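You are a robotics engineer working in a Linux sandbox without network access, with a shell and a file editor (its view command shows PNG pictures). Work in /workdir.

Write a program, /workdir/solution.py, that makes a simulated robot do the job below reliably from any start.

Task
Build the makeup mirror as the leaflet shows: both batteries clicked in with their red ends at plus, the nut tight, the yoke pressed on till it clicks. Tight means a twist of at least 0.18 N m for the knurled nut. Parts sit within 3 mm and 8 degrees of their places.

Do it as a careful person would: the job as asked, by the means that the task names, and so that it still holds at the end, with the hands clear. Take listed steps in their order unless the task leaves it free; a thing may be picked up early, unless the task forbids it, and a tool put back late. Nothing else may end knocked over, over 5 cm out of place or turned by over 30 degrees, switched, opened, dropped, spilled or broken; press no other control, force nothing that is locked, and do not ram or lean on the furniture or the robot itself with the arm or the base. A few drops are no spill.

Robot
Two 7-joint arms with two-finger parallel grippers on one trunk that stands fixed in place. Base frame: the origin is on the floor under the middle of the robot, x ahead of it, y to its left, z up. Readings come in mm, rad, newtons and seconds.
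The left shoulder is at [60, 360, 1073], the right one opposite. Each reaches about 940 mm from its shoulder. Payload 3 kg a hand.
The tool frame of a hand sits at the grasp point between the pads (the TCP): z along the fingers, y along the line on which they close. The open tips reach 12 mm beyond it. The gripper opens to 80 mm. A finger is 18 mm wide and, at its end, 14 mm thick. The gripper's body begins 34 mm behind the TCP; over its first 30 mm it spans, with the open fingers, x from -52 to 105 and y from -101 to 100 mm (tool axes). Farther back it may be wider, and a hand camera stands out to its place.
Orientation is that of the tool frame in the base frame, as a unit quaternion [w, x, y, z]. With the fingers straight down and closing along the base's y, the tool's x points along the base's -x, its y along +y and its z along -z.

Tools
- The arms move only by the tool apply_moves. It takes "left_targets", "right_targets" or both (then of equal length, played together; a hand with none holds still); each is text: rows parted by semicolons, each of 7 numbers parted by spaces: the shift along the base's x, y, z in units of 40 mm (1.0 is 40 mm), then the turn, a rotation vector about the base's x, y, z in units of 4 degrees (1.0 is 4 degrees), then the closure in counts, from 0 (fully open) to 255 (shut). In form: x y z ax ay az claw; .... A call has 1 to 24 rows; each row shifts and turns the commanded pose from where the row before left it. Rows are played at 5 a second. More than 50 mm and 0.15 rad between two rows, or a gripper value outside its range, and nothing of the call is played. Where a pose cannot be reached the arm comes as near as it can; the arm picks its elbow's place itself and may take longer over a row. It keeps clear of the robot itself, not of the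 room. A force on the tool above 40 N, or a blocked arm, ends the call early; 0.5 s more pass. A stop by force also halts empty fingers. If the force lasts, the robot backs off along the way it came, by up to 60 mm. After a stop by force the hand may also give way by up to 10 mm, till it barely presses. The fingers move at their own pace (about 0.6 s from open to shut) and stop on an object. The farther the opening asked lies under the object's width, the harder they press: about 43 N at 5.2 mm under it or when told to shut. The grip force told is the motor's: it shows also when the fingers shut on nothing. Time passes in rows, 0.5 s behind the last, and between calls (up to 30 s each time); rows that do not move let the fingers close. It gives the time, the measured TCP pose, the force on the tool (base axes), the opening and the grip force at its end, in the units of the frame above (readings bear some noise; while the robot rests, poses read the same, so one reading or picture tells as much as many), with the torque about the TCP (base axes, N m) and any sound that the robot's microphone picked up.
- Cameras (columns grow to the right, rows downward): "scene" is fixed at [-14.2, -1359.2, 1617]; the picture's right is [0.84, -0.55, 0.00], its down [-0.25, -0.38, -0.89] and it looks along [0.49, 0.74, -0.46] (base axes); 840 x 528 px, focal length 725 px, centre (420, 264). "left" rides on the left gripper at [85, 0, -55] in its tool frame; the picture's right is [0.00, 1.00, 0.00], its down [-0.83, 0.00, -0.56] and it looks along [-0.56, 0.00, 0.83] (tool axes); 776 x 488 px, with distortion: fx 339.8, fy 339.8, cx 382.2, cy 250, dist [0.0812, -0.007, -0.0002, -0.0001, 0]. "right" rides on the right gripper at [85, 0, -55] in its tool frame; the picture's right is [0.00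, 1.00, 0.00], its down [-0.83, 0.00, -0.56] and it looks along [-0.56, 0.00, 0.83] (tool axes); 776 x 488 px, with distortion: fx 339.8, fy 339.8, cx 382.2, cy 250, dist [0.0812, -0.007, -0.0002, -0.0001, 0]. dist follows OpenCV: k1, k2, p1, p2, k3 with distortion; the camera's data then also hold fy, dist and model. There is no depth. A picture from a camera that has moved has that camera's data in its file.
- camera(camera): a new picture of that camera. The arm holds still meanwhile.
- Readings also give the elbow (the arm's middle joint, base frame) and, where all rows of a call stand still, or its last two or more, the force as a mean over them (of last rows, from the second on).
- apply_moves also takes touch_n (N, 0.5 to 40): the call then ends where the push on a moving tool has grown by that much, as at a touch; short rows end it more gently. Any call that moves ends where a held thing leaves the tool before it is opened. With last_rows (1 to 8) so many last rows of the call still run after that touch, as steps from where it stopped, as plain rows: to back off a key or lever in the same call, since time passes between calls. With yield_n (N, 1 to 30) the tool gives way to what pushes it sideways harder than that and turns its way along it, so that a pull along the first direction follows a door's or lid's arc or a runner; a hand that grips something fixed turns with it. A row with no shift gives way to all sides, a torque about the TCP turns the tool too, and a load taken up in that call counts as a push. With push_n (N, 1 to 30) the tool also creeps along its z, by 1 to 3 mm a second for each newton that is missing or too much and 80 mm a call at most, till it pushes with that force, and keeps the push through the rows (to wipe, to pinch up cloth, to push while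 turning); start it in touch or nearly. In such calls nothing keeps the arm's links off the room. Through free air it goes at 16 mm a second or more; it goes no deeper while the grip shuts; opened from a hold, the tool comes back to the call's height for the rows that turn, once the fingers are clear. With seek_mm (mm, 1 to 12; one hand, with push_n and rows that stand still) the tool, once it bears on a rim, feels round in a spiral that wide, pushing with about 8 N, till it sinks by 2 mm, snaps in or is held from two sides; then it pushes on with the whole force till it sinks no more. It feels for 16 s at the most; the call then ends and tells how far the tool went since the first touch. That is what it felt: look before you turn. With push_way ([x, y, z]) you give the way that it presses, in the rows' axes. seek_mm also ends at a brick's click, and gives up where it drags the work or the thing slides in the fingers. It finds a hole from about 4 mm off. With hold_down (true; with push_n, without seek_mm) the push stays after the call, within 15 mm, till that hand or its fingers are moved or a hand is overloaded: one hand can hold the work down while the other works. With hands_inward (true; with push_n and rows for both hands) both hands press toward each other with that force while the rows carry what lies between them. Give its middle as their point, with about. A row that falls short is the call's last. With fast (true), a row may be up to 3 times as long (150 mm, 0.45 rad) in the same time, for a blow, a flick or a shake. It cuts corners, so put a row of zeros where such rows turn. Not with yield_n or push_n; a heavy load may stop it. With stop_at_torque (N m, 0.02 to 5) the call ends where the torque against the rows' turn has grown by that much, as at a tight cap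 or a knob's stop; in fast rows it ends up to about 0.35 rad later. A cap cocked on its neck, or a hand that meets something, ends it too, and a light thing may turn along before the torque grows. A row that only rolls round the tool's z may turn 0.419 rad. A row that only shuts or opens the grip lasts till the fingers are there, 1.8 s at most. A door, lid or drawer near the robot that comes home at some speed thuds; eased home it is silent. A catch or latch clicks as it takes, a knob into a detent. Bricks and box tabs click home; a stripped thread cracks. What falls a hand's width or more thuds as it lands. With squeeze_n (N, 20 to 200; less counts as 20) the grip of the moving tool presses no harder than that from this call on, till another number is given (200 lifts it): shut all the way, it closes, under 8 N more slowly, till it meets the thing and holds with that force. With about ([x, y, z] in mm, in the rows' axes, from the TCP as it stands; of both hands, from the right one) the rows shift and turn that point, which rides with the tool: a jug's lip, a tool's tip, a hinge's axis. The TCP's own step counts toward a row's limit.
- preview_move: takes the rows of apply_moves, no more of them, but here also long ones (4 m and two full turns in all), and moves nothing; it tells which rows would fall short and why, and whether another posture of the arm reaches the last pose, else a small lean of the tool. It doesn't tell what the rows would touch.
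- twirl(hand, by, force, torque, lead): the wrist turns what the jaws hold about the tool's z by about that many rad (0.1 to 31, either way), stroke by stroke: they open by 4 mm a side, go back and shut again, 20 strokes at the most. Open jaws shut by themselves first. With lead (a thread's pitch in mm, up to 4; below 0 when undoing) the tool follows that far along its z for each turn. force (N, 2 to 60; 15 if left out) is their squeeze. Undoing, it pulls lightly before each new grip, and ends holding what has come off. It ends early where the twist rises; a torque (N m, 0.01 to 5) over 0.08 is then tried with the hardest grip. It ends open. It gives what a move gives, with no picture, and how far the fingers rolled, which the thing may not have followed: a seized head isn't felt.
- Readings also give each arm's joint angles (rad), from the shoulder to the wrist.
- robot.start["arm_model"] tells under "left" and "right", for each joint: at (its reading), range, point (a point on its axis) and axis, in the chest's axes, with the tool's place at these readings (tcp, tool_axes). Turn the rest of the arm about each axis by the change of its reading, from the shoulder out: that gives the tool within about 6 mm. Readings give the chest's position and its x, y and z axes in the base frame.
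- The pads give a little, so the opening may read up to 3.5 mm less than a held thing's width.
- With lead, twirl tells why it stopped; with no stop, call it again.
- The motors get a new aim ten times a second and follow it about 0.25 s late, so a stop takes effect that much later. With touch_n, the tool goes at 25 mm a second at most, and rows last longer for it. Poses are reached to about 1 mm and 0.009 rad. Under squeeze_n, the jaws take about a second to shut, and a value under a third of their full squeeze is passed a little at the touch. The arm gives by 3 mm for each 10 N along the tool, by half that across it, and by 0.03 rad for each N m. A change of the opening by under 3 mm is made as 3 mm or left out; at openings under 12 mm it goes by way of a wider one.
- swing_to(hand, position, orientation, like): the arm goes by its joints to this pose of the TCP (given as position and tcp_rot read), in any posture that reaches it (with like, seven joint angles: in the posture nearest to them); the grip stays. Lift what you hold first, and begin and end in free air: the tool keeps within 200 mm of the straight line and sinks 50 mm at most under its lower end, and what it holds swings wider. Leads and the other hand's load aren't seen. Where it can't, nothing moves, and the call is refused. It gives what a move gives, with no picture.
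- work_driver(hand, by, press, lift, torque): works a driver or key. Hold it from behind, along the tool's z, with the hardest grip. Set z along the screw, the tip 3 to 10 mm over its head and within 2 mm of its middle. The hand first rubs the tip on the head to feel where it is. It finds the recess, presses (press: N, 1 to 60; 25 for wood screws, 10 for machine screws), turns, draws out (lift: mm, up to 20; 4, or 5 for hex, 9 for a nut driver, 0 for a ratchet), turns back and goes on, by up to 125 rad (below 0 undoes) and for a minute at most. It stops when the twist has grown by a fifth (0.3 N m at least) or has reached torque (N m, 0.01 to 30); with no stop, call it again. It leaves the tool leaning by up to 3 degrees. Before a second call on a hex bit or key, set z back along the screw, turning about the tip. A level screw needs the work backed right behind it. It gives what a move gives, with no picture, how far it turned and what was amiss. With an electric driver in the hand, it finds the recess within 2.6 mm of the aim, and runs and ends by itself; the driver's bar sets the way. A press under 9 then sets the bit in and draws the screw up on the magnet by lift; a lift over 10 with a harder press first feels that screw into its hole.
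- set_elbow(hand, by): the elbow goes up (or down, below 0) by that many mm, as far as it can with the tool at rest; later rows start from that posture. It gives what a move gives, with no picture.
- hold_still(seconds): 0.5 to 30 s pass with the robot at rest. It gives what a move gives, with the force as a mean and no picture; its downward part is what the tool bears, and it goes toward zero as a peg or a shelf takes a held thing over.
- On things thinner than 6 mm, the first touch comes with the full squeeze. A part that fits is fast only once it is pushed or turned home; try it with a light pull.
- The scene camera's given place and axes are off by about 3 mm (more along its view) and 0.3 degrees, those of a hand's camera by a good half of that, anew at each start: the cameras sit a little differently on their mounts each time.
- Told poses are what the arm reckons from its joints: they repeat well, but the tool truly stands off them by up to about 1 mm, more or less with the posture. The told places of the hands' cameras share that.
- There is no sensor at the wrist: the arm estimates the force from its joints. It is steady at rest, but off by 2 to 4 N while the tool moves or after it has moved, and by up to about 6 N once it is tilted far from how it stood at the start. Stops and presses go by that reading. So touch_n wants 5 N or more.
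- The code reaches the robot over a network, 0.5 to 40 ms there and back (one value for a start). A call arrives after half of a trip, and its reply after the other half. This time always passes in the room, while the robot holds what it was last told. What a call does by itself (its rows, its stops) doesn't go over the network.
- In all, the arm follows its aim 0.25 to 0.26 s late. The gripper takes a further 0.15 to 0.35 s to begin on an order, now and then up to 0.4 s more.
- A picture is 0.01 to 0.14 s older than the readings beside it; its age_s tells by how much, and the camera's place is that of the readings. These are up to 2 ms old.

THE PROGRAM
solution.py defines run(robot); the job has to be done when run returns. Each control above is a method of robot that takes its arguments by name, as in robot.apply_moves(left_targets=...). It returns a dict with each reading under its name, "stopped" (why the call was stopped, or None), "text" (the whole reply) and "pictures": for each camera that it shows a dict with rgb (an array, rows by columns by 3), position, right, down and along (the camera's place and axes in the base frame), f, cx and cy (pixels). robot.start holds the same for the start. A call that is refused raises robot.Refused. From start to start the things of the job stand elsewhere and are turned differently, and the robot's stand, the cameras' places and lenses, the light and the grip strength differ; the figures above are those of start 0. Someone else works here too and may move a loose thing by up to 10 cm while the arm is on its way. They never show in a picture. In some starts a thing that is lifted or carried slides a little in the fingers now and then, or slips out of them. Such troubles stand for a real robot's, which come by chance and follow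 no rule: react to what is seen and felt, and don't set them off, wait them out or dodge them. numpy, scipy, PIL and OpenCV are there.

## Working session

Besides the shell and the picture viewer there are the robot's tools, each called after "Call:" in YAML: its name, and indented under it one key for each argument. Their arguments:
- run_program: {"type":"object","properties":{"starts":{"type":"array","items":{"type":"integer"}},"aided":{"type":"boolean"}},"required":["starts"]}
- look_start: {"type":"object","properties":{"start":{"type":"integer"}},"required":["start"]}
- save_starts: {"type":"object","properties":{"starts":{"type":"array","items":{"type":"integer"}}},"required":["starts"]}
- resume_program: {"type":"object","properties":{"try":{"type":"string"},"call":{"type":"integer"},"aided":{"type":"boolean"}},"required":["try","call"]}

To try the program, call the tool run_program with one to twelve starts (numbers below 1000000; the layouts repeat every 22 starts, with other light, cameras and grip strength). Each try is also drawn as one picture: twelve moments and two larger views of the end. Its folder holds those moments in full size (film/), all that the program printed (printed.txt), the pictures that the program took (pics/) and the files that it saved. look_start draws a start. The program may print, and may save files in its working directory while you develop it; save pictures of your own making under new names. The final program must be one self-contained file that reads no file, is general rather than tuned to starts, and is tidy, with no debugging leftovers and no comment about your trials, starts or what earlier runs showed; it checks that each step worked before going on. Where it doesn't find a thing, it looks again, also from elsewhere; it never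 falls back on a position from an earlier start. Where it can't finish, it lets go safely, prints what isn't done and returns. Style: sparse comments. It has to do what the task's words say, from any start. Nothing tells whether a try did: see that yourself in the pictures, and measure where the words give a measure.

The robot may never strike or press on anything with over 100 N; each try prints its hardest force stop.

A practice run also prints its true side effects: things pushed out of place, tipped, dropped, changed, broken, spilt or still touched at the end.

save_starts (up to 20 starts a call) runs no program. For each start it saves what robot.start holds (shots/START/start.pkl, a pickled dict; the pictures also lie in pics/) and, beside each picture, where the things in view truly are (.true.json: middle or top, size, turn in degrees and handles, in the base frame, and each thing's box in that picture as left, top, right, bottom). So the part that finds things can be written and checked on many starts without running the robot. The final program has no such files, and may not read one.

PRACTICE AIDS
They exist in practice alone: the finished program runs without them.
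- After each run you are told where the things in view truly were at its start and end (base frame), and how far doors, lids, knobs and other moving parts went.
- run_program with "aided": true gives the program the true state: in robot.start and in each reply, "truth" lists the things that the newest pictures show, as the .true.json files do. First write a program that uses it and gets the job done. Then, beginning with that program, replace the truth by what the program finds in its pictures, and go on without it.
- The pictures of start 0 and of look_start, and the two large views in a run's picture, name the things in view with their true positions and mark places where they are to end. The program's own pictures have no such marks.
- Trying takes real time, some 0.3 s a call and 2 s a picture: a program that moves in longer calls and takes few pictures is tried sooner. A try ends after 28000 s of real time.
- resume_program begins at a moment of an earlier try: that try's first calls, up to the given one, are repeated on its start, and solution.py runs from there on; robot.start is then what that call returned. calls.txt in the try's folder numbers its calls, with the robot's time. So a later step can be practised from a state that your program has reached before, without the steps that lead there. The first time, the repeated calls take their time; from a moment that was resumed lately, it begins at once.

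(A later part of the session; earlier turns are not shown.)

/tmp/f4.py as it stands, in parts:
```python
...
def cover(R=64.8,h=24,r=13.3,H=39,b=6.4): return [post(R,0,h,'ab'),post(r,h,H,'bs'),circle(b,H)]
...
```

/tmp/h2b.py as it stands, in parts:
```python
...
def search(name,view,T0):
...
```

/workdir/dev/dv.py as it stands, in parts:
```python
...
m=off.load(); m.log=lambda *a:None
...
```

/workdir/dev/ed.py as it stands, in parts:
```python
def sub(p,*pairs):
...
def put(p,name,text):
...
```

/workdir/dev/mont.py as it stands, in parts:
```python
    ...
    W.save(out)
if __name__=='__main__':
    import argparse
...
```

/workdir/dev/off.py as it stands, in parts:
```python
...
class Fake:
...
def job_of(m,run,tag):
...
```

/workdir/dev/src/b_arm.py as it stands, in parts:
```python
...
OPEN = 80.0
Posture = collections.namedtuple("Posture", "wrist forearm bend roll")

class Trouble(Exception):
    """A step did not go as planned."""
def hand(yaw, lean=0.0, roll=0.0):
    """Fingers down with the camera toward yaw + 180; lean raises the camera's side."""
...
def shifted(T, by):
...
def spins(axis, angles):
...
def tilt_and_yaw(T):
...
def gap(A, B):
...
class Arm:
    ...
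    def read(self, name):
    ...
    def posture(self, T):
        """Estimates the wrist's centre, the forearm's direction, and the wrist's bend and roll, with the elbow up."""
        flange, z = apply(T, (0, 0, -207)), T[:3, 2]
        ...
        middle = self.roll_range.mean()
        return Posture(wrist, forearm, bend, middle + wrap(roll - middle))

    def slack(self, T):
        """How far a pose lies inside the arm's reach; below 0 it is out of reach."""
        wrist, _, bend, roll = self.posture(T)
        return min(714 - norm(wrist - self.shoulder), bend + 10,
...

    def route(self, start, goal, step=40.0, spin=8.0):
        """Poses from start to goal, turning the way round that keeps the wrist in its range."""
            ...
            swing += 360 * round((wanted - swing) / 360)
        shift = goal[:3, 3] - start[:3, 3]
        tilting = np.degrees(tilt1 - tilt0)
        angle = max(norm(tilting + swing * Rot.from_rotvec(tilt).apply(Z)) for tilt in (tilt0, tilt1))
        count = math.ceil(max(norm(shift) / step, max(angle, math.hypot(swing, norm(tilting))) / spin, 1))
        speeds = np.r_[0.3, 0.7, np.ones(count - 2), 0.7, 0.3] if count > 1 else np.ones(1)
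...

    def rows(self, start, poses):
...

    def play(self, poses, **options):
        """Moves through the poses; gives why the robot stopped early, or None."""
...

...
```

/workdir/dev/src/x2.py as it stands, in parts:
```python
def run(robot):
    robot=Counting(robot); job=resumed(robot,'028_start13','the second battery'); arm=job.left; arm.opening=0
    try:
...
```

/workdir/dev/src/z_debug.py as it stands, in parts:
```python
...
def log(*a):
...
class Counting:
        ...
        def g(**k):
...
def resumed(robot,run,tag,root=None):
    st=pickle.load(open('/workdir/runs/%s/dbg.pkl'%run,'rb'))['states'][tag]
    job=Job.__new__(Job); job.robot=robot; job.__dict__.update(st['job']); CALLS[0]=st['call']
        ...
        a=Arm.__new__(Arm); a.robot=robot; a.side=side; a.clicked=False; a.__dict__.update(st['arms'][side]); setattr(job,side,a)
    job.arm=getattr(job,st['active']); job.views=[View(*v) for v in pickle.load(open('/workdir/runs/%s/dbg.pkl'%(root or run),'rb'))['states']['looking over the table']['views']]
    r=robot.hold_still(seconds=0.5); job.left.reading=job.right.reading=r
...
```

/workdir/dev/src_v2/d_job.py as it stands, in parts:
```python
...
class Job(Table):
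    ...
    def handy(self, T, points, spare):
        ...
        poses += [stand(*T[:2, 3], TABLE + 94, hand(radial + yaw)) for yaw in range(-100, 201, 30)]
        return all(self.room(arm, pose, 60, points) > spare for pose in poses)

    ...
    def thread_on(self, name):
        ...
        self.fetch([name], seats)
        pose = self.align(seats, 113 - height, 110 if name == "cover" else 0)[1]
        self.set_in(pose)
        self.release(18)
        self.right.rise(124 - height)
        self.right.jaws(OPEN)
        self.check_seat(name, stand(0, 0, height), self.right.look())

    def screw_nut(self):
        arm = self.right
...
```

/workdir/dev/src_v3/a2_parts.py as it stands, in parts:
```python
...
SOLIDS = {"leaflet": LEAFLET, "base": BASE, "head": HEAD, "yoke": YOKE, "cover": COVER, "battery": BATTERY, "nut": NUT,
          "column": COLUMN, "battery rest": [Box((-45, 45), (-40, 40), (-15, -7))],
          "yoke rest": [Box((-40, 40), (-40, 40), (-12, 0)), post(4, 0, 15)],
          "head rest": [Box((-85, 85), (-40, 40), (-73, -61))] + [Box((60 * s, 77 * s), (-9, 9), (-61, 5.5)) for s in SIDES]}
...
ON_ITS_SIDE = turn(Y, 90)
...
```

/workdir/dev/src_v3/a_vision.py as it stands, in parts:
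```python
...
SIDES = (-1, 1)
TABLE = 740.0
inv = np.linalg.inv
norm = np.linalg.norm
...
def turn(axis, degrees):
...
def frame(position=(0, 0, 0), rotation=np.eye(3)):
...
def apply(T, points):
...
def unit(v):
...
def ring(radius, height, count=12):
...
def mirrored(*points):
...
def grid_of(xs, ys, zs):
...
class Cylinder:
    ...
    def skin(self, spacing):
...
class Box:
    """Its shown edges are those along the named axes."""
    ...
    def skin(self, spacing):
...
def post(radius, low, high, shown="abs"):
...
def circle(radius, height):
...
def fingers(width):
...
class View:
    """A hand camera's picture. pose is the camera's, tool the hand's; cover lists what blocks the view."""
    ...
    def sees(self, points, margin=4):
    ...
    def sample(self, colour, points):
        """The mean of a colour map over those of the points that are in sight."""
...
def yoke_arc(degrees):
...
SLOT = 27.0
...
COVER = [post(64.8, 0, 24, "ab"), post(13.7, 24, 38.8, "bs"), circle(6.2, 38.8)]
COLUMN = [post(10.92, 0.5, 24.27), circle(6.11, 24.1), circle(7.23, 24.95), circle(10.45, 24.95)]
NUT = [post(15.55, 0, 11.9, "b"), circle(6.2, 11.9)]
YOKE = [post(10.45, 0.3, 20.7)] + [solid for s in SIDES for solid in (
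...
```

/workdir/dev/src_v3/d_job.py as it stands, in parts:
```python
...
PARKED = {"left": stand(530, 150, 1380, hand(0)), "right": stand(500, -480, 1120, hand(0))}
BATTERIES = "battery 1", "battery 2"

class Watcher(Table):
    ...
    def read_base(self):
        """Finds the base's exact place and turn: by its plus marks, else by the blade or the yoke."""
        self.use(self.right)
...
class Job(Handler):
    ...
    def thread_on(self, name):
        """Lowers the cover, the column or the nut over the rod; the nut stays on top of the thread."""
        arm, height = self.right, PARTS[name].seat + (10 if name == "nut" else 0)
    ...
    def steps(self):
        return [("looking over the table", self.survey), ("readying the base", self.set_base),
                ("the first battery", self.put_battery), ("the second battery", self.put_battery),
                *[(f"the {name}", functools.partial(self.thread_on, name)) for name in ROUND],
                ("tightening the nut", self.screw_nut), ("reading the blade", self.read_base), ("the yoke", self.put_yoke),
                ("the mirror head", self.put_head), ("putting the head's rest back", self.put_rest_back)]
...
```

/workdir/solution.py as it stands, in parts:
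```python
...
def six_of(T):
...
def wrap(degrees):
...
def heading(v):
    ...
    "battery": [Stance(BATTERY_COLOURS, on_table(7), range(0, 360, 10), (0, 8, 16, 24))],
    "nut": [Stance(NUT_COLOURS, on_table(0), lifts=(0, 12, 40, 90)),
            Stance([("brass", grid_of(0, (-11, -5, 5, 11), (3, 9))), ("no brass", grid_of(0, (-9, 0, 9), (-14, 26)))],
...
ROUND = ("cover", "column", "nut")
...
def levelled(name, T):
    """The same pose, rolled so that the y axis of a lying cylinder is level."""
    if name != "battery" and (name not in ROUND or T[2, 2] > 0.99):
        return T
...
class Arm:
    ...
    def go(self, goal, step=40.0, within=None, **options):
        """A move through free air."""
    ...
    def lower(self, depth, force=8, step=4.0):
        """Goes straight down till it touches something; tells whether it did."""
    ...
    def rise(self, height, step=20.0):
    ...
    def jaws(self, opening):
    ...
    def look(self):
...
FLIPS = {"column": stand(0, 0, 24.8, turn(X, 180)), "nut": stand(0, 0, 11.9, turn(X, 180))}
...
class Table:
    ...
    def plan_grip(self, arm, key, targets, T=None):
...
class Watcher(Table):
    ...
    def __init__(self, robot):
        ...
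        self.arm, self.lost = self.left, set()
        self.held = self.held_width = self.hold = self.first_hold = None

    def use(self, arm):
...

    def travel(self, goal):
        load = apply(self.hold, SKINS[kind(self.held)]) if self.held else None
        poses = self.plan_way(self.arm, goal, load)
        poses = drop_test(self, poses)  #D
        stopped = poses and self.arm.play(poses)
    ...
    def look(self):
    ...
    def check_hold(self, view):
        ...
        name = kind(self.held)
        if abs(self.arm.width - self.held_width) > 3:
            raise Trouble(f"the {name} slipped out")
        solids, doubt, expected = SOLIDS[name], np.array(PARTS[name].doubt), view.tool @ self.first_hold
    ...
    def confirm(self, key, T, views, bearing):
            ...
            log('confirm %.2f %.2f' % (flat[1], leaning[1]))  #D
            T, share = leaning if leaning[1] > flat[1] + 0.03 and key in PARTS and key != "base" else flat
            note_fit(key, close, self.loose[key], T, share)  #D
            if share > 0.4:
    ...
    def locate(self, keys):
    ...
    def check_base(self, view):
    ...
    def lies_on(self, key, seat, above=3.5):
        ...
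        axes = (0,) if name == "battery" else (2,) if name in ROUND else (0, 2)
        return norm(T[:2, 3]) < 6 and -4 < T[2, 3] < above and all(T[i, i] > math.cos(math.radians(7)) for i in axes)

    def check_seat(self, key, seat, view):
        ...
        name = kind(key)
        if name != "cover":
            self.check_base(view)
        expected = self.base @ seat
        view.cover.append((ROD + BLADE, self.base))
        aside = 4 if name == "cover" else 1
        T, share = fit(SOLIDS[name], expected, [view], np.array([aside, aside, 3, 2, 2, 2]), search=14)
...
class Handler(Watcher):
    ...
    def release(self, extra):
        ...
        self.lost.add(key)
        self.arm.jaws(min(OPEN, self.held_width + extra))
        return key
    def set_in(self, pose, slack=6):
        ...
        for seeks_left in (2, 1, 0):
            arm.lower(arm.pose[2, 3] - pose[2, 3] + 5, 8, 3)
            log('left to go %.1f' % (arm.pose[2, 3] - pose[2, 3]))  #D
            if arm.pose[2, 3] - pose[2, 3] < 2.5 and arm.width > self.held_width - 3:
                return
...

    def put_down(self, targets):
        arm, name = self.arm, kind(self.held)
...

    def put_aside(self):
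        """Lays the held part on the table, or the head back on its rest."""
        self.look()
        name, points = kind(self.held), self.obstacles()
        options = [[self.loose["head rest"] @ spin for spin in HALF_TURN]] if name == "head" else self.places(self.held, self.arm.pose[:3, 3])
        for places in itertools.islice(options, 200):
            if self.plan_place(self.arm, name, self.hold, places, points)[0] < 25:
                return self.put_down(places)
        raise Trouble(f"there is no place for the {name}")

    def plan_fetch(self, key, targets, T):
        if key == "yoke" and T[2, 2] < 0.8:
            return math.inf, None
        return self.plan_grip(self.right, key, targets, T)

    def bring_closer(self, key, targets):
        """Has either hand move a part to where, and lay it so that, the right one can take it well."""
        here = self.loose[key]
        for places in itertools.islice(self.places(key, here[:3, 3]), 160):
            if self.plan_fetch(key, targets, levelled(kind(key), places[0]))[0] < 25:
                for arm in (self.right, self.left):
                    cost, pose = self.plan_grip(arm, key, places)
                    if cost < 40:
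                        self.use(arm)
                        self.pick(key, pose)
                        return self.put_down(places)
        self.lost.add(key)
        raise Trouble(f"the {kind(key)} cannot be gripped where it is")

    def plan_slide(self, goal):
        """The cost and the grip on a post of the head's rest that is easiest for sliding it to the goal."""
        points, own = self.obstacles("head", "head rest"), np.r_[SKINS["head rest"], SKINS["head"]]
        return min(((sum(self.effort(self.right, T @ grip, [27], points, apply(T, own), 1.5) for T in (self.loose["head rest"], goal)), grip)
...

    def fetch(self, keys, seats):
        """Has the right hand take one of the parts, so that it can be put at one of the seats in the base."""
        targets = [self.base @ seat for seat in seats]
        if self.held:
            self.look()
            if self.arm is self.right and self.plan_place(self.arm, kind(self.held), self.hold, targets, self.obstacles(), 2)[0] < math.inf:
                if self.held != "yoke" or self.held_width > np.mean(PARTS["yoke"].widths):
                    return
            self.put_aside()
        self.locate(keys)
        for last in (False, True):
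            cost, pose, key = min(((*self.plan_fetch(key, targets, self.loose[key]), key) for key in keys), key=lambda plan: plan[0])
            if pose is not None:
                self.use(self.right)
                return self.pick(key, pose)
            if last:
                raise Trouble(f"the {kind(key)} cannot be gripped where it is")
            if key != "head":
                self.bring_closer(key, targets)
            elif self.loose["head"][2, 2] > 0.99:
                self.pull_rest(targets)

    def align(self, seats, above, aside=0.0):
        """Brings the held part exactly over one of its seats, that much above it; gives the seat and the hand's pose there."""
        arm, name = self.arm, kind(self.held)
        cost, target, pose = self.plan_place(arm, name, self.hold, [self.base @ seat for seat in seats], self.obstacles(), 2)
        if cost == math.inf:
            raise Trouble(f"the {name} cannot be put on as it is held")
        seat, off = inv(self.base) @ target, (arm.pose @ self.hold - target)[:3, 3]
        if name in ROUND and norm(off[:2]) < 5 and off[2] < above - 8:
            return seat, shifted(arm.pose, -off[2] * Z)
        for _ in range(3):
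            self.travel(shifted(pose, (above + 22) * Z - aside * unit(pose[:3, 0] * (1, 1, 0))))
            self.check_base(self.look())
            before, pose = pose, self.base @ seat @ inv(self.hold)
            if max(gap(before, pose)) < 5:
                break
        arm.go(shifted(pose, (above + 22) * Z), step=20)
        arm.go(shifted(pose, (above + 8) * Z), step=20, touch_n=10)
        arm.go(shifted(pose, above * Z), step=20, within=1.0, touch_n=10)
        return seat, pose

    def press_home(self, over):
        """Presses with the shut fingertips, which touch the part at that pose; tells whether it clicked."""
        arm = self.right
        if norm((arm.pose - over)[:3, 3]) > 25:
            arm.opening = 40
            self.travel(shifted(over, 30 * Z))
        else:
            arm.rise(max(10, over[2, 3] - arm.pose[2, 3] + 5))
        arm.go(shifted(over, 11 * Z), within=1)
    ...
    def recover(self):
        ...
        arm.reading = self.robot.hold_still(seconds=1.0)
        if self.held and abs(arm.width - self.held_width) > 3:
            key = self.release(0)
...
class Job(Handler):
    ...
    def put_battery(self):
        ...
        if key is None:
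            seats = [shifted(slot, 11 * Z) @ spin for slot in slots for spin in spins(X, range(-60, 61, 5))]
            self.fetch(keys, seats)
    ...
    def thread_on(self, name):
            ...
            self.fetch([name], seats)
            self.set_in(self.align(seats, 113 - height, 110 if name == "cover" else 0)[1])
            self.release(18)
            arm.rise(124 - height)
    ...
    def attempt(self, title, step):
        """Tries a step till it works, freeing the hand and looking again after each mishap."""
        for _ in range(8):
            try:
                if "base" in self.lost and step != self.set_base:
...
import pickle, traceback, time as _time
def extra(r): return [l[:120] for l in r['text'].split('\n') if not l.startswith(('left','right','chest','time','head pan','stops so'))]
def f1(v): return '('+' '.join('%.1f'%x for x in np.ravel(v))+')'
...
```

```bash
cd /workdir; python3 - <<'E'
exec(open('dev/ed.py').read())
sub('a_vision','''COLUMN = [post(10.92, 0.5, 24.27), circle(6.11, 24.1), circle(7.23, 24.95), circle(10.45, 24.95)]
NUT = [post(15.55, 0, 11.9, "b"), circle(6.2, 11.9)]''','''COLUMN = [post(10.92, 0.6, 24.3)] + [circle(r, 12.45 + s * h) for s in SIDES for r, h in ((6.11, 11.65), (7.23, 12.5), (10.45, 12.5))]
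NUT = [post(15.55, 0, 11.9, "ab"), circle(6.2, 11.9), circle(7.5, 0)]''')
sub('b_arm','"wrist forearm bend roll"','"wrist forearm pin bend roll"',
'Posture(wrist, forearm, bend,','Posture(wrist, forearm, pin, bend,',
'wrist, _, bend, roll = self.posture(T)','wrist, _, _, bend, roll = self.posture(T)',
'''"""Estimates the wrist's centre, the forearm's direction, and the wrist's bend and roll, with the elbow up."""''','''"""Estimates the wrist's centre, the directions of the forearm and the wrist's pin, and its bend and roll."""''',
'def route(self, start, goal, step=40.0, spin=8.0):','def route(self, start, goal, step=40.0, other_way=False):',
'''        shift = goal[:3, 3] - start[:3, 3]
''','''        swing -= other_way * math.copysign(360, swing)
        shift = goal[:3, 3] - start[:3, 3]
''',
'math.hypot(swing, norm(tilting))) / spin, 1))','math.hypot(swing, norm(tilting))) / 8, 1))',
'''    def play(self, poses''','''    def misses(self, poses):
        """Asks the robot where along the poses the arm would fall short; counts from the end, which is 0."""
        poses = poses[::-math.ceil(len(poses) / 24)][::-1]
        try:
            text = self.robot.preview_move(**{f"{self.side}_targets": ";".join(self.rows(self.pose, poses))})["text"]
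        except self.robot.Refused:
            return [0]
        listed = re.search(r"fall short: rows? ([\\d, ]+)", text)
        if listed: log('preview', text[:200])  #D
        return [len(poses) - int(row) for row in re.findall(r"\\d+", listed[1])] if listed else []

    def reaches(self, *goals):
        """Whether the arm would get to each of the goals in turn."""
        legs = [self.route(a, b) for a, b in zip([self.pose, *goals], goals)]
        return all(0 not in self.misses(poses) for poses in itertools.accumulate(legs))

    def play(self, poses''')
E
cat > dev/src/c_plan.py <<'E'


# ---------------------------------------------------------------- grips and room to move

HAND = [Box((-20.5, 20.5), (-101, 101), (-60, -34)), Box((-28, 28), (-101, 101), (-105, -60)),
        Box((-52, -20), (-17, 17), (-82, -45)), Box((78, 112), (-18, 18), (-82, -50)),
        Box((20, 55), (-9, 9), (-100, -80)), Box((55, 85), (-9, 9), (-92, -70)), Box((-48, 48), (-48, 48), (-260, -105))]
HAND_CORNERS = np.concatenate([grid_of(*box.limits) for box in HAND])
SKINS = {name: np.concatenate([solid.skin(14 if name == "leaflet" else 6) for solid in solids if solid.solid])
         for name, solids in SOLIDS.items()}
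FAR = 32.0
NOTHING = np.zeros((0, 3))
Grip = collections.namedtuple("Grip", "cost pose width fits", defaults=[True])
Plan = collections.namedtuple("Plan", "cost grip")
NO_PLAN = Plan(math.inf, None)


def distance_to(boxes, points):
    limits = np.array([box.limits for box in boxes])
    points = points[((points > limits[..., 0].min(0) - FAR) & (points < limits[..., 1].max(0) + FAR)).all(1)].T
    beyond = np.maximum(limits[..., :1] - points, points - limits[..., 1:])
    return (norm(np.maximum(beyond, 0), axis=1) + np.minimum(beyond.max(1), 0)).min(initial=FAR)


def distance_to_limb(end, direction, length, radius, points):
    points = points[points[:, 2] > end[2] - 2 * radius - FAR]
    along = np.clip((end - points) @ direction, 0, length)
    return min(norm(points - end + along[:, None] * direction, axis=1).min(initial=math.inf), end[2] - TABLE) - radius


def stand(x, y, z, rotation=np.eye(3)):
    return frame((x, y, z), rotation)


def at_height(T, z):
    return stand(*T[:2, 3], z, T[:3, :3])


def grip_at(height, lean, ahead=0.0, yaw=0.0):
    rotation = hand(yaw, lean)
    return frame(height * Z + ahead * rotation[:, 2], rotation)


def kind(key):
    return key.rstrip(" 12")


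def middle_of(name, T):
    return apply(T, SKINS[name].mean(0))


def laid_at(name, T, spot):
    """The pose with the turn of T in which a part lies on the table with its middle over a spot."""
    T = shifted(T, spot - middle_of(name, T))
    return shifted(T, (TABLE - apply(T, SKINS[name])[:, 2].min()) * Z)


@dataclass
class Part:
    """seat is the part's height in the base. grips are in the part's frame and hold for each of its turns; with those that
    fit, it can be put on. lays are its ways to lie on the table, each with the turns from which it settles into that.
    doubt is how far it may settle in the fingers."""
    seat: float
    grips: list
    turns: list
    lays: list
    doubt: tuple = (1.5, 0.5, 2.5, 1.5, 4, 1.5)


def first(option):
    return option[0]


SAME = frame()
ANY_YAW = spins(Z, range(0, 360, 15))
HALF_TURN = spins(Z, (0, 180))
ROLLED = spins(X, range(-60, 61, 5))
SIDEWAYS = frame(rotation=ON_ITS_SIDE)
TUBE_FLIP, NUT_FLIP = stand(0, 0, 24.9, turn(X, 180)), stand(0, 0, 11.9, turn(X, 180))
POST_GRIPS = [stand(68.5 * s, 13 * t, -43, hand(90 * t, lean)) for s in SIDES for t in SIDES for lean in (35, 38, 45, 52)]
BATTERY_GRIPS = [Grip(abs(lean) / 10 + 5 * (ahead < -8) + abs(aside), grip_at(0, lean, ahead, 90) @ stand(aside, 0, 0), 49.5)
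                 for lean in range(-20, 41, 10) for ahead, aside in ((-8, 0), (-12, 0), (-9, -5), (-9, 5))]
BATTERY_GRIPS += [Grip(4 + abs(x) / 10 + lean / 10, stand(x, 0, 7 + lean / 15, hand(0, lean)), 13.6, False)
                  for x in (-17, 0, 17) for lean in (0, 30)]
YOKE_GRIPS = [Grip(0, grip_at(17, 0, yaw=yaw), 20.9) for yaw in (-19, 19)]
YOKE_GRIPS += [Grip(4, shifted(grip_at(81, lean, -11, 90), 68 * s * X), 16.4, False) for s in SIDES for lean in (-45, -55)]
YOKE_GRIPS += [Grip(6, frame(spot, turn(Y, angle + other)) @ grip_at(0, -90, -5, 90), width, False) for other in (0, 180)
               for spot, angle, width in (((68, 0, 82), 0, 16.4), ((-68, 0, 82), 0, 16.4), ((0, 0, -2), 0, 20.9), ((0, 0, 10.5), 90, 20.4),
                                          (yoke_arc(45), 45, 8.5), (yoke_arc(-45), 135, 8.5))]
HEAD_GRIPS = [Grip(abs(lean) / 10 + abs(around) / 15, frame(turn(Y, around) @ (47 * Z), hand(0, lean)), 16.0)
              for lean in range(-50, 51, 10) for around in (0, 20, 40, -20, -40) if lean * around >= 0]
HEAD_GRIPS += [Grip(12, frame(rotation=turn(X, 90)) @ spin @ stand(x, 0, z, hand(yaw, lean)), 14.6, False) for spin in HALF_TURN
               for x, z, yaw, lean in ((73.8, 7.8, 0, 45), (68.5, 5.5, 0, 0), (68.5, 5.5, 180, 0))]
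PARTS = {
    "base": Part(0, [Grip(lean / 10, grip_at(84, lean), 11.8) for lean in (0, 15, 30, 45)], ANY_YAW, [(SAME, ANY_YAW)]),
    "battery": Part(27, BATTERY_GRIPS, HALF_TURN, [(SAME, ROLLED)], (0.8, 0.5, 1.5, 2, 2, 2)),
    "cover": Part(16, [Grip((lean - 42) / 3, shifted(grip_at(43.5, lean), 1.3 * X), 26.6) for lean in (42, 47)]
                  + [Grip(3, grip_at(41, lean), 26.6, False) for lean in (0, 20)], ANY_YAW, [(SAME, ANY_YAW)]),
    "column": Part(55, [Grip(lean / 10, grip_at(24 + lean / 15, lean), 21.1) for lean in (0, 15, 30)]
                   + [Grip(8, grip_at(16, lean, -8), 21.1) for lean in (-45, -55)] + [Grip(8, grip_at(13, -89, -4), 21.1, False)],
                   ANY_YAW + [TUBE_FLIP @ spin for spin in ANY_YAW], [(SAME, ANY_YAW), (SIDEWAYS, ANY_YAW)]),
    "nut": Part(80, [Grip(abs(lean) / 10 + 4 * (lean < 0), grip_at(14 + abs(lean) / 15, lean), 31.0) for lean in (0, 15, 30, -27)]
                + [Grip(8, grip_at(7, lean, -10), 31.0) for lean in (-45, -55)] + [Grip(8, grip_at(6, -90, -4), 31.0, False)],
                ANY_YAW + [NUT_FLIP @ spin for spin in ANY_YAW],
                [(SAME, ANY_YAW), (SIDEWAYS, [tip @ spin for tip in spins(Y, (0, -12, 12)) for spin in ANY_YAW]), (NUT_FLIP, ANY_YAW)]),
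    "yoke": Part(94, YOKE_GRIPS, HALF_TURN, [(SAME, HALF_TURN), (frame(rotation=turn(X, 91.4)), HALF_TURN)], (1.5, 0.5, 2.5, 2, 4, 3)),
    "head": Part(179, HEAD_GRIPS, HALF_TURN, [(frame(rotation=R), HALF_TURN) for R in (turn(Y, 45), turn(Y, -45), turn(X, 90))]),
}


def hold_of(name, grip):
    """The part's pose in the hand. The column's ends are alike: its top is the one toward the hand."""
    hold = inv(grip)
    return hold @ TUBE_FLIP if name == "column" and hold[2, 2] > 0 else hold


class Table:
    """What is known to lie where, and what the hands can do there."""

    def __init__(self):
        self.loose, self.fitted, self.failed_grips, self.wall, self.views = {}, [], [], 480.0, []

    @property
    def base(self):
        return self.loose["base"]

    def has(self, name):
        return any(name == fitted for fitted, _ in self.fitted)

    def obstacles(self, *without):
        things = [(kind(key), T) for key, T in self.loose.items() if key not in without]
        if "base" in self.loose and "base" not in without:
            things += [(name, self.base @ T) for name, T in self.fitted]
        return np.concatenate([apply(T, SKINS[name]) for name, T in things] + [np.zeros((1, 3))])

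    def room(self, arm, T, width, points, gripped=NOTHING):
        """The least gap between the arm and the points, the table or the wall; only the fingers may touch gripped."""
        local, corners = apply(inv(T), points), apply(T, HAND_CORNERS)
        wrist, forearm, pin, _, _ = arm.posture(T)
        tips = apply(T, mirrored((9, width / 2 + 14, 12)))
        return min(distance_to(HAND, np.r_[local, apply(inv(T), gripped)]), distance_to(fingers(width), local),
                   distance_to_limb(wrist, forearm, 250, 70, points), distance_to_limb(wrist + 70 * pin, forearm, 120, 60, points),
                   corners[:, 2].min() - TABLE, 4 * (tips[:, 2].min() - TABLE), self.wall - corners[:, 1].max(), self.wall - wrist[1] - 130)

    def effort(self, arm, T, width, points, gripped=NOTHING, grace=0):
        """The cost of coming down to a pose; infinite where it is out of reach or in the way of something."""
        if T[2, 2] > -0.45:
            return math.inf
        slack = min(arm.slack(T), arm.slack(shifted(T, 70 * Z)))
        room = math.inf if slack >= -2 * grace else -math.inf
        for up in (0, 12, 30, 55):
            if room >= -grace:
                room = min(room, self.room(arm, shifted(T, up * Z), width, points, gripped))
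        if room < -grace:
            return math.inf
        return 4 * math.exp(-slack / 15) + 8 * math.exp(-room / 4) + abs(arm.posture(T).roll - arm.posture(arm.pose).roll) / 400

    def widest(self, arm, poses, width, points):
        """The widest opening round a part's width for which the fingers have room at the poses."""
        openings = [min(OPEN, width + extra) for extra in (OPEN, 28, 17, 9)]
        return next((opening for opening in openings if all(self.room(arm, T, opening, points) > 3 for T in poses)), openings[-1])

    def grips_on(self, arm, key, T, fitting=False):
        """The grips that a hand can take on a part that lies at T, with all their costs."""
        name, points, grips = kind(key), self.obstacles(key), []
        gripped = apply(T, SKINS[name])
        for grip in PARTS[name].grips:
            turned = []
            for spin in PARTS[name].turns if grip.fits or not fitting else ():
                pose = T @ spin @ grip.pose
                if pose[2, 2] < -0.5 and abs(pose[2, 1]) < 0.4:
                    cost = grip.cost + 20 * abs(pose[2, 1]) + self.effort(arm, pose, grip.width + 9, points, gripped)
                    cost += sum(6 * math.exp(-sum(gap(pose, failed)) / 20) for failed in self.failed_grips)
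                    turned += [grip._replace(cost=cost, pose=spin @ grip.pose)] * (cost < math.inf)
            grips += sorted(turned, key=first)[:5]
        return grips

    def placings(self, arm, hold, width, targets, points, grace=0):
        """(cost, target) for the targets at which a part that is held so can be let go, the easiest first."""
        options = [(self.effort(arm, target @ inv(hold), width + 8, points, grace=grace), target) for target in targets]
        return sorted((option for option in options if option[0] < math.inf), key=first)

    def plan_move(self, arm, key, T, grips, targets):
        """The easiest of the grips on a part at T that also serves to put it at one of the targets."""
        points, queue = self.obstacles(key), [(grip.cost + 4, grip, None) for grip in grips]
        while queue:
            queue.sort(key=first)
            cost, grip, goal = queue.pop(0)
            if goal is None:
                hold = hold_of(kind(key), grip.pose)
                queue += [(grip.cost + more, grip, target @ inv(hold)) for more, target in self.placings(arm, hold, grip.width, targets, points)[:2]]
            elif arm.reaches(T @ grip.pose, goal):
                log('plan', arm.side, key, '%.1f' % cost, 'w', grip.width, *['yaw %.0f tilt %.0f' % (tilt_and_yaw(H)[1], np.degrees(norm(tilt_and_yaw(H)[0]))) for H in (T @ grip.pose, goal)])  #D
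                return Plan(cost, grip)
        return NO_PLAN

    def gauge(self, arm, load):
        """A function that tells the clearance of the hand, and of the held part's skin if there is one, at a pose."""
        points, width = self.obstacles(), OPEN if load is None else arm.width
        nearby = cKDTree(points)

        def clearance(T):
            room = min(self.room(arm, T, width, points), arm.slack(T) + 25)
            if load is None:
                return room
            carried = apply(T, load)
            return min(room, nearby.query(carried, distance_upper_bound=2 * FAR)[0].min() / 1.6, carried[:, 2].min() - TABLE)

        return clearance

    def plan_way(self, arm, goal, load=None):
        """Poses that lead to the goal over what is in the way; a load goes no higher than it must, and not toward the table's edge."""
        start, clearance, ways = arm.pose, self.gauge(arm, load), []

        def clear_height(T):
            heights, rooms = (max(T[2, 3], TABLE + 165) if load is None else TABLE + 35) + np.arange(0, 330, 15), []
            while len(rooms) < len(heights) and max(rooms, default=0) <= 16:
                rooms.append(clearance(at_height(T, heights[len(rooms)])))
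            return heights[np.argmax(rooms)]

        def drawn_in(T, by):
            x, y, z = T[:3, 3] + by * unit((arm.shoulder - T[:3, 3]) * (1, 1, 0))
            return stand(x if load is None else max(x, min(T[0, 3], 590)), y, z, T[:3, :3])

        for other_way, inward in itertools.product((False, True), (0, 70, 140)):
            near, far = drawn_in(start, inward), drawn_in(goal, inward)
            track = arm.route(near, far, 30, other_way)
            track = [start] + (arm.route(start, near, 30) + track + arm.route(far, goal, 30) if inward else track)
            heights, index = np.array([clear_height(T) for T in track]), np.arange(len(track))
            heights[[0, -1]] = np.maximum(heights[[0, -1]], (start[2, 3], goal[2, 3]))
            heights = (heights - 30 * np.maximum(abs(index - index[:, None]) - 1, 0)).max(1)
            track = [at_height(T, height) for T, height in zip(track, heights)]
            up, down = (arm.route(a, b) if gap(a, b)[0] > 0.01 else [] for a, b in ((start, track[0]), (track[-1], goal)))
            poses = up + track[1:] + down
            least, misses = min(map(clearance, track)), arm.misses(poses)
            if least > 12 and not misses:
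                log('way', other_way, inward, round(least), heights[::2].round())  #D
                return poses
            if least > 0 and 0 not in misses:
                ways.append((least - 5 * len(misses), poses))
        if not ways:
            raise Trouble("there is no free way")
        log('way poor', [round(way[0]) for way in ways])  #D
        return max(ways, key=first)[1]

    def is_bare(self, spot, radius, nearby):
        """Whether a round spot is on the table, with no other thing on it."""
        if nearby.query(spot[:2])[0] < radius:
            return False
        edge = ring(radius, TABLE, 16) + (*spot[:2], 0)
        return all(any(view.sample("no wood", point[None]) < 0.5 for view in self.views if view.sees(point[None])[0])
                   for point in edge[edge[:, 0] < 600])

    def places(self, key, near, spare=20):
        """(pose, ways to let go) for laying a part on bare table, the nearest spots first."""
        name, taken, nearby = kind(key), [], cKDTree(self.obstacles(key)[:, :2])
        radius = max(30, norm(SKINS[name] - SKINS[name].mean(0), axis=1).max()) + spare
        spots = grid_of(range(500, 821, 15), range(-520, 300, 15), 0)
        for spot in spots[np.argsort(norm((spots - near)[:, :2], axis=1))]:
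            in_reach = norm((spot - self.right.shoulder)[:2]) < (830 if name == "cover" else 760)
            if in_reach and all(norm(spot - old) > 45 for old in taken) and self.is_bare(spot, radius, nearby):
                taken.append(spot)
                for lay, turns in PARTS[name].lays:
                    for spin in spins(Z, (0,) if turns is ANY_YAW and abs(lay[2, 2]) > 0.99 else range(0, 360, 45)):
                        yield laid_at(name, spin @ lay, spot), [laid_at(name, spin @ lay @ each, spot) for each in turns]

    def find_wall(self):
        """The wall on the left runs along the table's edge."""
        view, ys = self.views[0], np.arange(380, 700, 5)
        wood = [y for y in ys if view.sample("wood", grid_of(range(620, 800, 15), y, TABLE)) > 0.5]
        self.wall = max(wood, default=440) + 20.0
        log('wall', self.wall)  #D
E
grep -n "widths\|\.opening\b\|FLIPS\|right_way_up\|plan_place\|plan_grip\|plan_fetch\|\.room(\|\.effort(\|places(" dev/src/d_job.py | cut -c1-150
```

```text
26:        self.arm.opening = OPEN
107:            if arm.slack(T) > 10 and self.room(arm, T, [OPEN], points) > 25:
108:                arm.opening = OPEN
218:        T = T @ FLIPS[name] if name in FLIPS and T[2, 2] < 0 else T
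263:        arm.opening = OPEN
268:        arm.jaws(part.opening)
272:        if not part.widths[0] - 2 < width < part.widths[-1] + 2:
275:        hold = right_way_up(name, inv(pose) @ self.loose.pop(key))
276:        if name == "yoke" and width > np.mean(part.widths):
313:        cost, target, pose = self.plan_place(arm, name, self.hold, targets, self.obstacles(), 2)
331:    def places(self, key, near):
349:        options = [[self.loose["head rest"] @ spin for spin in HALF_TURN]] if name == "head" else self.places(self.held, self.arm.pose[:3, 3])
351:            if self.plan_place(self.arm, name, self.hold, places, points)[0] < 25:
355:    def plan_fetch(self, key, targets, T):
358:        return self.plan_grip(self.right, key, targets, T)
363:        for places in itertools.islice(self.places(key, here[:3, 3]), 160):
364:            if self.plan_fetch(key, targets, levelled(kind(key), places[0]))[0] < 25:
366:                    cost, pose = self.plan_grip(arm, key, places)
377:        return min(((sum(self.effort(self.right, T @ grip, [27], points, apply(T, own), 1.5) for T in (self.loose["head rest"], goal)), grip)
389:        arm.opening = OPEN
395:            arm.opening = 27
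421:                cost = self.plan_fetch("head", targets, goal)[0]
433:            if self.arm is self.right and self.plan_place(self.arm, kind(self.held), self.hold, targets, self.obstacles(), 2)[0] < math.inf:
434:                if self.held != "yoke" or self.held_width > np.mean(PARTS["yoke"].widths):
439:            cost, pose, key = min(((*self.plan_fetch(key, targets, self.loose[key]), key) for key in keys), key=lambda plan: plan[0])
453:        cost, target, pose = self.plan_place(arm, name, self.hold, [self.base @ seat for seat in seats], self.obstacles(), 2)
474:            arm.opening = 40
530:        return all(self.room(arm, pose, [60], points) > spare for pose in poses)
545:                pose = self.plan_grip(self.right, "base", [place])[1]
567:        arm.opening = OPEN
598:        if abs(arm.jaws(0) - PARTS["nut"].widths[0]) > 2.5:
614:        arm.opening = 44
```

```bash
cd /workdir; python3 - <<'E'
exec(open('dev/ed.py').read())
sub('a2_parts','(name not in ROUND or T[2, 2] > 0.99)','(name not in ROUND or abs(T[2, 2]) > 0.999)',
'lifts=(0, 12, 40, 90)','lifts=(0, 12, 40, 80, 90)')
sub('d_job','self.held = self.held_width = self.hold = self.first_hold = None','self.held = self.grip = self.hold = self.first_hold = None',
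'''    def travel(self, goal):
        load = apply(self.hold, SKINS[kind(self.held)]) if self.held else None
        poses = self.plan_way(self.arm, goal, load)
''','''    @property
    def load(self):
        return apply(self.hold, SKINS[kind(self.held)]) if self.held else None

    def travel(self, goal):
        poses = self.plan_way(self.arm, goal, self.load)
''',
'''        if abs(self.arm.width - self.held_width) > 3:
            raise Trouble(f"the {name} slipped out")''','''        if abs(self.arm.width - self.grip.width) > 3:
            raise Trouble(f"the {name} slipped out")''',
'self.room(arm, T, [OPEN], points) > 25','self.room(arm, T, OPEN, points) > 25',
'''            T, share = leaning if leaning[1] > flat[1] + 0.03 and key in PARTS and key != "base" else flat
''','''            leans = norm(six_of(leaning[0] @ inv(T))[3:5]) > 4 and leaning[1] > flat[1] + 0.03
            T, share = leaning if leans and key not in ("base", "head rest") else flat
''',
'T = T @ FLIPS[name] if name in FLIPS and T[2, 2] < 0 else T','T = T @ TUBE_FLIP if name == "column" and T[2, 2] < 0 else T',
'and -4 < T[2, 3] < above','and -6 < T[2, 3] < above',
'''        if name != "cover":
            self.check_base(view)
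''','''        if name != "cover":
            view.cover.append((SOLIDS[name], self.base @ seat))
            self.check_base(view)
            view.cover.pop()
''')
put('d_job','pick','''
    def pick(self, key, grip):
        arm, name, points = self.arm, kind(key), self.obstacles(key)
        pose = self.loose[key] @ grip.pose
        arm.opening = self.widest(arm, [shifted(pose, up * Z) for up in (22, 45, 70, 100)], grip.width, points)
        self.travel(shifted(pose, 70 * Z))
        pose = self.follow(key, pose, arm.look(), 15)
        arm.go(shifted(pose, 22 * Z), step=20)
        pose = self.follow(key, pose, arm.look(), 4)
        arm.jaws(min(grip.width + 28, self.widest(arm, [pose, shifted(pose, 11 * Z)], grip.width, points)))
        self.lost.add(key)
        self.failed_grips.append(pose)
        arm.go(pose, step=5, within=1.2, touch_n=10)
        width = arm.jaws(0)
        if abs(width - grip.width) > 2:
            raise Trouble(f"the grip on the {name} failed")
        self.failed_grips.pop()
        self.lost.discard(key)
        hold = hold_of(name, inv(self.loose.pop(key)) @ pose)
        if name == "yoke" and grip.fits:
            # The pads settle on the nearest flats of the hub.
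            askew = wrap(2 * heading(hold[:, 0])) / 2
            hold = frame(rotation=turn(Z, math.copysign(11.25, askew) - askew)) @ hold
        self.held, self.grip, self.hold, self.first_hold, arm.clicked = key, grip._replace(width=width), hold, hold, False
        arm.rise(25, 10)
        self.look()
        if (arm.pose @ hold)[2, 3] - (arm.pose @ self.hold)[2, 3] > 10 and grip.fits:
            arm.lower(25, 7)
            self.release(18)
            raise Trouble(f"the {name} slid in the fingers")
''')
sub('d_job','min(OPEN, self.held_width + extra)','min(OPEN, self.grip.width + extra)',
'arm.lower(arm.pose[2, 3] - pose[2, 3] + 5, 8, 3)','arm.lower(arm.pose[2, 3] - pose[2, 3] + 8, 8, 3)',
'arm.width > self.held_width - 3:','arm.width > self.grip.width - 3:',
'if self.held and abs(arm.width - self.held_width) > 3:','if self.held and abs(arm.width - self.grip.width) > 3:')
put('d_job','put_down','''
    def choose(self, targets, grace=2):
        """The easiest of the targets at which the held part can be let go, or None."""
        options = self.placings(self.arm, self.hold, self.grip.width, targets, self.obstacles(), grace)
        return next((target for _, target in options[:5] if self.arm.reaches(target @ inv(self.hold))), None)

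    def put_down(self, place, ways):
        arm, name, target = self.arm, kind(self.held), self.choose(ways)
        if target is None:
            raise Trouble(f"the {name} cannot be put down as it is held")
        self.travel(shifted(target @ inv(self.hold), 20 * Z))
        self.look()
        pose = target @ inv(self.hold)
        if name == "head" and self.grip.fits:
            self.set_in(pose)
        else:
            arm.go(shifted(pose, 16 * Z), within=1)
            arm.lower(arm.pose[2, 3] - pose[2, 3] + 2, 10 if name == "base" else 7, 3)
        key = self.release(18)
        arm.rise(45)
        arm.jaws(OPEN)
        self.loose[key] = place
        self.measure(key, arm.look(), 15)
        self.lost.discard(key)
''')
put('d_job','places','')
put('d_job','put_aside','''
    def put_aside(self):
        """Lays the held part on the table, or the head back on its rest."""
        self.look()
        options = itertools.islice(self.places(self.held, self.arm.pose[:3, 3]), 400)
        if self.held == "head" and self.grip.fits:
            rest = self.loose["head rest"]
            options = itertools.chain([(rest, [rest @ spin for spin in HALF_TURN])], options)
        for place, ways in options:
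            if self.choose(ways, 0) is not None:
                return self.put_down(place, ways)
        raise Trouble(f"there is no place for the {kind(self.held)}")
''')
put('d_job','plan_fetch','''
    def plan_fetch(self, key, T, targets):
        return self.plan_move(self.right, key, T, self.grips_on(self.right, key, T, fitting=True), targets)
''')
put('d_job','bring_closer','''
    def bring_closer(self, key, targets):
        """Has either hand lay a part where and how the right one can take it well; failing that, on an open spot."""
        here = self.loose[key]
        for direct, arm in itertools.product((True, False), (self.right, self.left)):
            grips = self.grips_on(arm, key, here)
            if grips:
                self.use(arm)
                options = self.places(key, here[:3, 3]) if direct else self.places(key, (620, -300, 0), 60)
                for place, ways in itertools.islice(options, 240):
                    grip = self.plan_move(arm, key, here, grips, ways).grip
                    if grip and (self.plan_fetch(key, place, targets).cost < 25 if direct else gap(place, here)[0] > 60):
                        self.pick(key, grip)
                        return self.put_down(place, ways)
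        self.lost.add(key)
        raise Trouble(f"the {kind(key)} cannot be gripped where it is")
''')
sub('d_job','T @ grip, [27], points','T @ grip, 27, points','cost = self.plan_fetch("head", targets, goal)[0]','cost = self.plan_fetch("head", goal, targets).cost',
'self.room(arm, pose, [60], points)','self.room(arm, pose, 60, points)',
'''                pose = self.plan_grip(self.right, "base", [place])[1]
                if pose is not None:
                    self.pick("base", pose)
                    self.put_down([place])
''','''                grip = self.plan_fetch("base", base, [place]).grip
                if grip:
                    self.pick("base", grip)
                    self.put_down(place, [place])
''','for spin in spins(X, range(-60, 61, 5))]','for spin in ROLLED]',
'abs(arm.jaws(0) - PARTS["nut"].widths[0]) > 2.5','abs(arm.jaws(0) - PARTS["nut"].grips[0].width) > 2.5',
'''            self.set_in(self.align(seats, 113 - height, 110 if name == "cover" else 0)[1])
''','''            pose = self.align(seats, 113 - height, 110 if name == "cover" else 0)[1]
            self.set_in(pose)
            if name == "nut" and arm.pose[2, 3] < pose[2, 3] - 4.5:
                # Only its underside catches on the thread.
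                self.hold = self.first_hold = self.hold @ NUT_FLIP
                arm.rise(36, 6)
                raise Trouble("the nut is upside down")
''','for _ in range(8):\n            try:','for _ in range(10):\n            try:')
put('d_job','fetch','''
    def fetch(self, keys, seats):
        """Has the right hand take one of the parts, so that it can be put at one of the seats in the base."""
        targets = [self.base @ seat for seat in seats]
        if self.held:
            self.look()
            if self.arm is self.right and self.grip.fits and self.choose(targets) is not None:
                return
            self.put_aside()
        self.locate(keys)
        for moves_left in (3, 2, 1, 0):
            self.use(self.right)
            (_, grip), key = min(((self.plan_fetch(key, self.loose[key], targets), key) for key in keys), key=lambda option: option[0].cost)
            if grip:
                return self.pick(key, grip)
            if moves_left and key == "head" and gap(self.loose[key], self.loose["head rest"])[0] < 5:
                self.pull_rest(targets)
            elif moves_left:
                self.bring_closer(key, targets)
        raise Trouble(f"the {kind(key)} cannot be gripped where it is")
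''')
put('d_job','align','''
    def align(self, seats, above, aside=0.0):
        """Brings the held part exactly over one of its seats, that much above it; gives the seat and the hand's pose there.

        On the way it stops higher up, and that far aside, to see the base."""
        arm, name, clearance = self.arm, kind(self.held), self.gauge(self.arm, self.load)

        def lookout(pose):
            return shifted(pose, (above + 22) * Z - aside * unit(pose[:3, 0] * (1, 1, 0)))

        targets = [self.base @ seat for seat in seats]
        target = self.choose([T for T in targets if not aside or clearance(lookout(T @ inv(self.hold))) > 20] or targets)
        if target is None:
            raise Trouble(f"the {name} cannot be put on as it is held")
        seat, pose, off = inv(self.base) @ target, target @ inv(self.hold), (arm.pose @ self.hold - target)[:3, 3]
        if name in ROUND and norm(off[:2]) < 5 and off[2] < above - 8:
            return seat, shifted(arm.pose, -off[2] * Z)
        for _ in range(3):
            self.travel(lookout(pose))
            self.check_base(self.look())
            before, pose = pose, self.base @ seat @ inv(self.hold)
            if max(gap(before, pose)) < 5:
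                break
        arm.go(shifted(pose, (above + 22) * Z), step=20)
        arm.go(shifted(pose, (above + 8) * Z), step=20, touch_n=10)
        arm.go(shifted(pose, above * Z), step=20, within=1.0, touch_n=10)
        return seat, pose
''')
sub('z_debug',"def extra(r)","def extra(r)")
E
dev/mk; grep -n "held_width" solution.py; python3 -m pyflakes solution.py 2>&1 | head; cat dev/layouts.py | head -30
```

```text
1795 lines
python3.13: No module named pyflakes
import json,numpy as np
def layout(s):
    th={}
    for k in (s%22,s%22+22):
        if k>39: continue
        for c in ['scene','left','right']:
            for t in json.load(open(f'/workdir/shots/{k}/pics/000_{c}.true.json'))['things']:
                n=t['name']
                if n=='battery': n='b%d'%(t['yaw']>0)
                th[n]=t
    return th
```

```bash
cd /workdir; cat > dev/mc.py <<'E'
# offline Monte Carlo of the regrasp planner: mc.py name count [seed]
exec(open('/workdir/dev/dv.py').read())
import time,collections
RUNS=['028_start%d'%s for s in (9,11,12,13,14,15,17,18,19,20)]+['026_start%d'%s for s in (0,5,6,7)]
BEFORE={'battery':'readying the base','cover':'the second battery','column':'the cover','nut':'the column','yoke':'reading the blade','head':'the yoke'}
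off.Fake.preview_move=lambda s,**k:{'text':'every row is in reach'}
class Done(Exception): pass
def seats_of(name):
    if name=='battery': return [stand(0,y,38)@s for y in (-SLOT,SLOT) for s in ROLLED]
    h=PARTS[name].seat+10*(name=='nut')
    return [stand(0,0,h)@s for s in (ANY_YAW if name in ROUND else HALF_TURN)]
_c={}
def job(run,name):
    j=off.job_of(m,run,BEFORE[name]); j.failed_grips=[]; j.grip=None
    if run not in _c:
        _c.clear(); _c[run]=[View(*v) for v in pickle.load(open('/workdir/runs/%s/dbg.pkl'%run,'rb'))['states']['looking over the table']['views']]
    j.views=_c[run]; j.arm=j.right; j.use=lambda a:None
    return j
def trial(run,name,rng,lay):
    j=job(run,name); key='battery 1' if name=='battery' else name
    a,b=j.loose[key][:3,3],j.base[:3,3]; tree=cKDTree(j.obstacles(key)[:,:2])
    while True:
        spot=(a+rng.uniform(0,1.1)*(b-a)+rng.normal(size=3)*45)*(1,1,0); T=laid_at(name,frame(rotation=turn(Z,rng.uniform(0,360)))@lay,spot)
        if spot[0]>540 and tree.query(apply(T,SKINS[name])[:,:2])[0].min()>2.5: break
    if name=='battery' and rng.random()<.5:   # rolls till it meets something
        d=T[:3,1]*rng.choice([-1,1])
        for _ in range(120):
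            if tree.query(apply(shifted(T,d),SKINS[name])[:,:2])[0].min()<1.5 or T[0,3]<540: break
            T=shifted(T,d)
    j.loose[key]=T; steps=[]
    def pick(k,g): steps.append('w%.0f'%g.width); j.last=g
    def put_down(place,ways): j.loose[key]=place; steps.append('put')
    j.pick,j.put_down=pick,put_down; j.pull_rest=lambda t:None; t=time.time()
    try: j.fetch([key],seats_of(name)); r=' '.join(steps)
    except m.Trouble as e: r='FAIL '+' '.join(steps)
    return r,time.time()-t,T
if __name__=='__main__':
    name=sys.argv[1]; rng=np.random.default_rng(int(sys.argv[3]) if len(sys.argv)>3 else 0)
    lays=[l for l,_ in PARTS[name].lays]
    lays={'head':lays[2:],'yoke':lays[1:]}.get(name,lays)
    C=collections.defaultdict(list)
    for run in RUNS:
        for i,lay in enumerate(lays):
            for _ in range(int(sys.argv[2])):
                r,t,T=trial(run,name,rng,lay); C[i,r].append(t)
                if 'FAIL' in r: print(run,name,i,r,T[:3,3].round(),round(heading(T[:,0])),'%.0fs'%t,flush=True)
    for k in sorted(C): print(name,k,len(C[k]),'t mean %.1f max %.1f'%(np.mean(C[k]),np.max(C[k])))
E
(timeout 550 python3 dev/mc.py battery 8 > /tmp/mc_b.txt 2>&1 &) ; timeout 550 python3 dev/mc.py nut 2 > /tmp/mc_n.txt 2>&1; cat /tmp/mc_b.txt /tmp/mc_n.txt
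```

```text
Traceback (most recent call last):
  File "/workdir/dev/mc.py", line 45, in <module>
    r,t,T=trial(run,name,rng,lay); C[i,r].append(t)
          ~~~~~^^^^^^^^^^^^^^^^^^
  File "/workdir/dev/mc.py", line 34, in trial
    try: j.fetch([key],seats_of(name)); r=' '.join(steps)
         ~~~~~~~^^^^^^^^^^^^^^^^^^^^^^
  File "/workdir/solution.py", line 1437, in fetch
    (_, grip), key = min(((self.plan_fetch(key, self.loose[key], targets), key) for key in keys), key=lambda option: option[0].cost)
                     ~~~^^^^^^^^^^^^^^^^^^^^^^^^^^^^^^^^^^^^^^^^^^^^^^^^^^^^^^^^^^^^^^^^^^^^^^^^^^^^^^^^^^^^^^^^^^^^^^^^^^^^^^^^^^^^
  File "/workdir/solution.py", line 1437, in <genexpr>
    (_, grip), key = min(((self.plan_fetch(key, self.loose[key], targets), key) for key in keys), key=lambda option: option[0].cost)
                           ~~~~~~~~~~~~~~~^^^^^^^^^^^^^^^^^^^^^^^^^^^^^^^
  File "/workdir/solution.py", line 1354, in plan_fetch
    return self.plan_move(self.right, key, T, self.grips_on(self.right, key, T, fitting=True), targets)
                                              ~~~~~~~~~~~~~^^^^^^^^^^^^^^^^^^^^^^^^^^^^^^^^^^
  File "/workdir/solution.py", line 900, in grips_on
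    turned += [grip._replace(cost=cost, pose=spin @ grip.pose)] * (cost < math.inf)
              ~~~~~~~~~~~~~~~~~~~~~~~~~~~~~~~~~~~~~~~~~~~~~~~~~~^~~~~~~~~~~~~~~~~~~
TypeError: can't multiply sequence by non-int of type 'numpy.bool'
Traceback (most recent call last):
  File "/workdir/dev/mc.py", line 45, in <module>
    r,t,T=trial(run,name,rng,lay); C[i,r].append(t)
          ~~~~~^^^^^^^^^^^^^^^^^^
  File "/workdir/dev/mc.py", line 34, in trial
    try: j.fetch([key],seats_of(name)); r=' '.join(steps)
         ~~~~~~~^^^^^^^^^^^^^^^^^^^^^^
  File "/workdir/solution.py", line 1437, in fetch
    (_, grip), key = min(((self.plan_fetch(key, self.loose[key], targets), key) for key in keys), key=lambda option: option[0].cost)
                     ~~~^^^^^^^^^^^^^^^^^^^^^^^^^^^^^^^^^^^^^^^^^^^^^^^^^^^^^^^^^^^^^^^^^^^^^^^^^^^^^^^^^^^^^^^^^^^^^^^^^^^^^^^^^^^^
  File "/workdir/solution.py", line 1437, in <genexpr>
    (_, grip), key = min(((self.plan_fetch(key, self.loose[key], targets), key) for key in keys), key=lambda option: option[0].cost)
                           ~~~~~~~~~~~~~~~^^^^^^^^^^^^^^^^^^^^^^^^^^^^^^^
  File "/workdir/solution.py", line 1354, in plan_fetch
    return self.plan_move(self.right, key, T, self.grips_on(self.right, key, T, fitting=True), targets)
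                                              ~~~~~~~~~~~~~^^^^^^^^^^^^^^^^^^^^^^^^^^^^^^^^^^
  File "/workdir/solution.py", line 900, in grips_on
    turned += [grip._replace(cost=cost, pose=spin @ grip.pose)] * (cost < math.inf)
              ~~~~~~~~~~~~~~~~~~~~~~~~~~~~~~~~~~~~~~~~~~~~~~~~~~^~~~~~~~~~~~~~~~~~~
TypeError: can't multiply sequence by non-int of type 'numpy.bool'
```

```bash
cd /workdir; python3 - <<'E'
exec(open('dev/ed.py').read())
sub('c_plan','''                    turned += [grip._replace(cost=cost, pose=spin @ grip.pose)] * (cost < math.inf)
            grips += sorted(turned, key=first)[:5]
        return grips''','''                    turned.append(grip._replace(cost=cost, pose=spin @ grip.pose))
            grips += sorted(turned, key=first)[:5]
        return [grip for grip in grips if grip.cost < math.inf]''')
E
dev/mk; export OMP_NUM_THREADS=1; (timeout 550 python3 dev/mc.py battery 8 > /tmp/mc_b.txt 2>&1 &) ; timeout 550 python3 dev/mc.py nut 2 > /tmp/mc_n.txt 2>&1; tail -30 /tmp/mc_b.txt; tail -30 /tmp/mc_n.txt
```

```text
1795 lines
028_start9 battery 0 FAIL  [587.  -8. 747.] 32 1s
028_start17 battery 0 FAIL  [ 853. -286.  747.] 41 0s
028_start18 battery 0 FAIL  [888. -36. 747.] 103 0s
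026_start6 battery 0 FAIL  [812. -86. 747.] -134 0s
battery (0, 'FAIL ') 4 t mean 0.4 max 0.8
battery (0, 'w14 put w50') 18 t mean 1.1 max 1.4
battery (0, 'w50') 90 t mean 0.4 max 0.7
028_start13 nut 1 FAIL  [738. -13. 756.] -161 0s
nut (0, 'w31') 26 t mean 0.5 max 0.7
nut (0, 'w31 put w31') 2 t mean 1.9 max 2.1
nut (1, 'FAIL ') 1 t mean 0.2 max 0.2
nut (1, 'w31') 11 t mean 0.1 max 0.1
nut (1, 'w31 put w31') 16 t mean 0.6 max 1.0
nut (2, 'w31 put w31') 28 t mean 4.0 max 32.6
```

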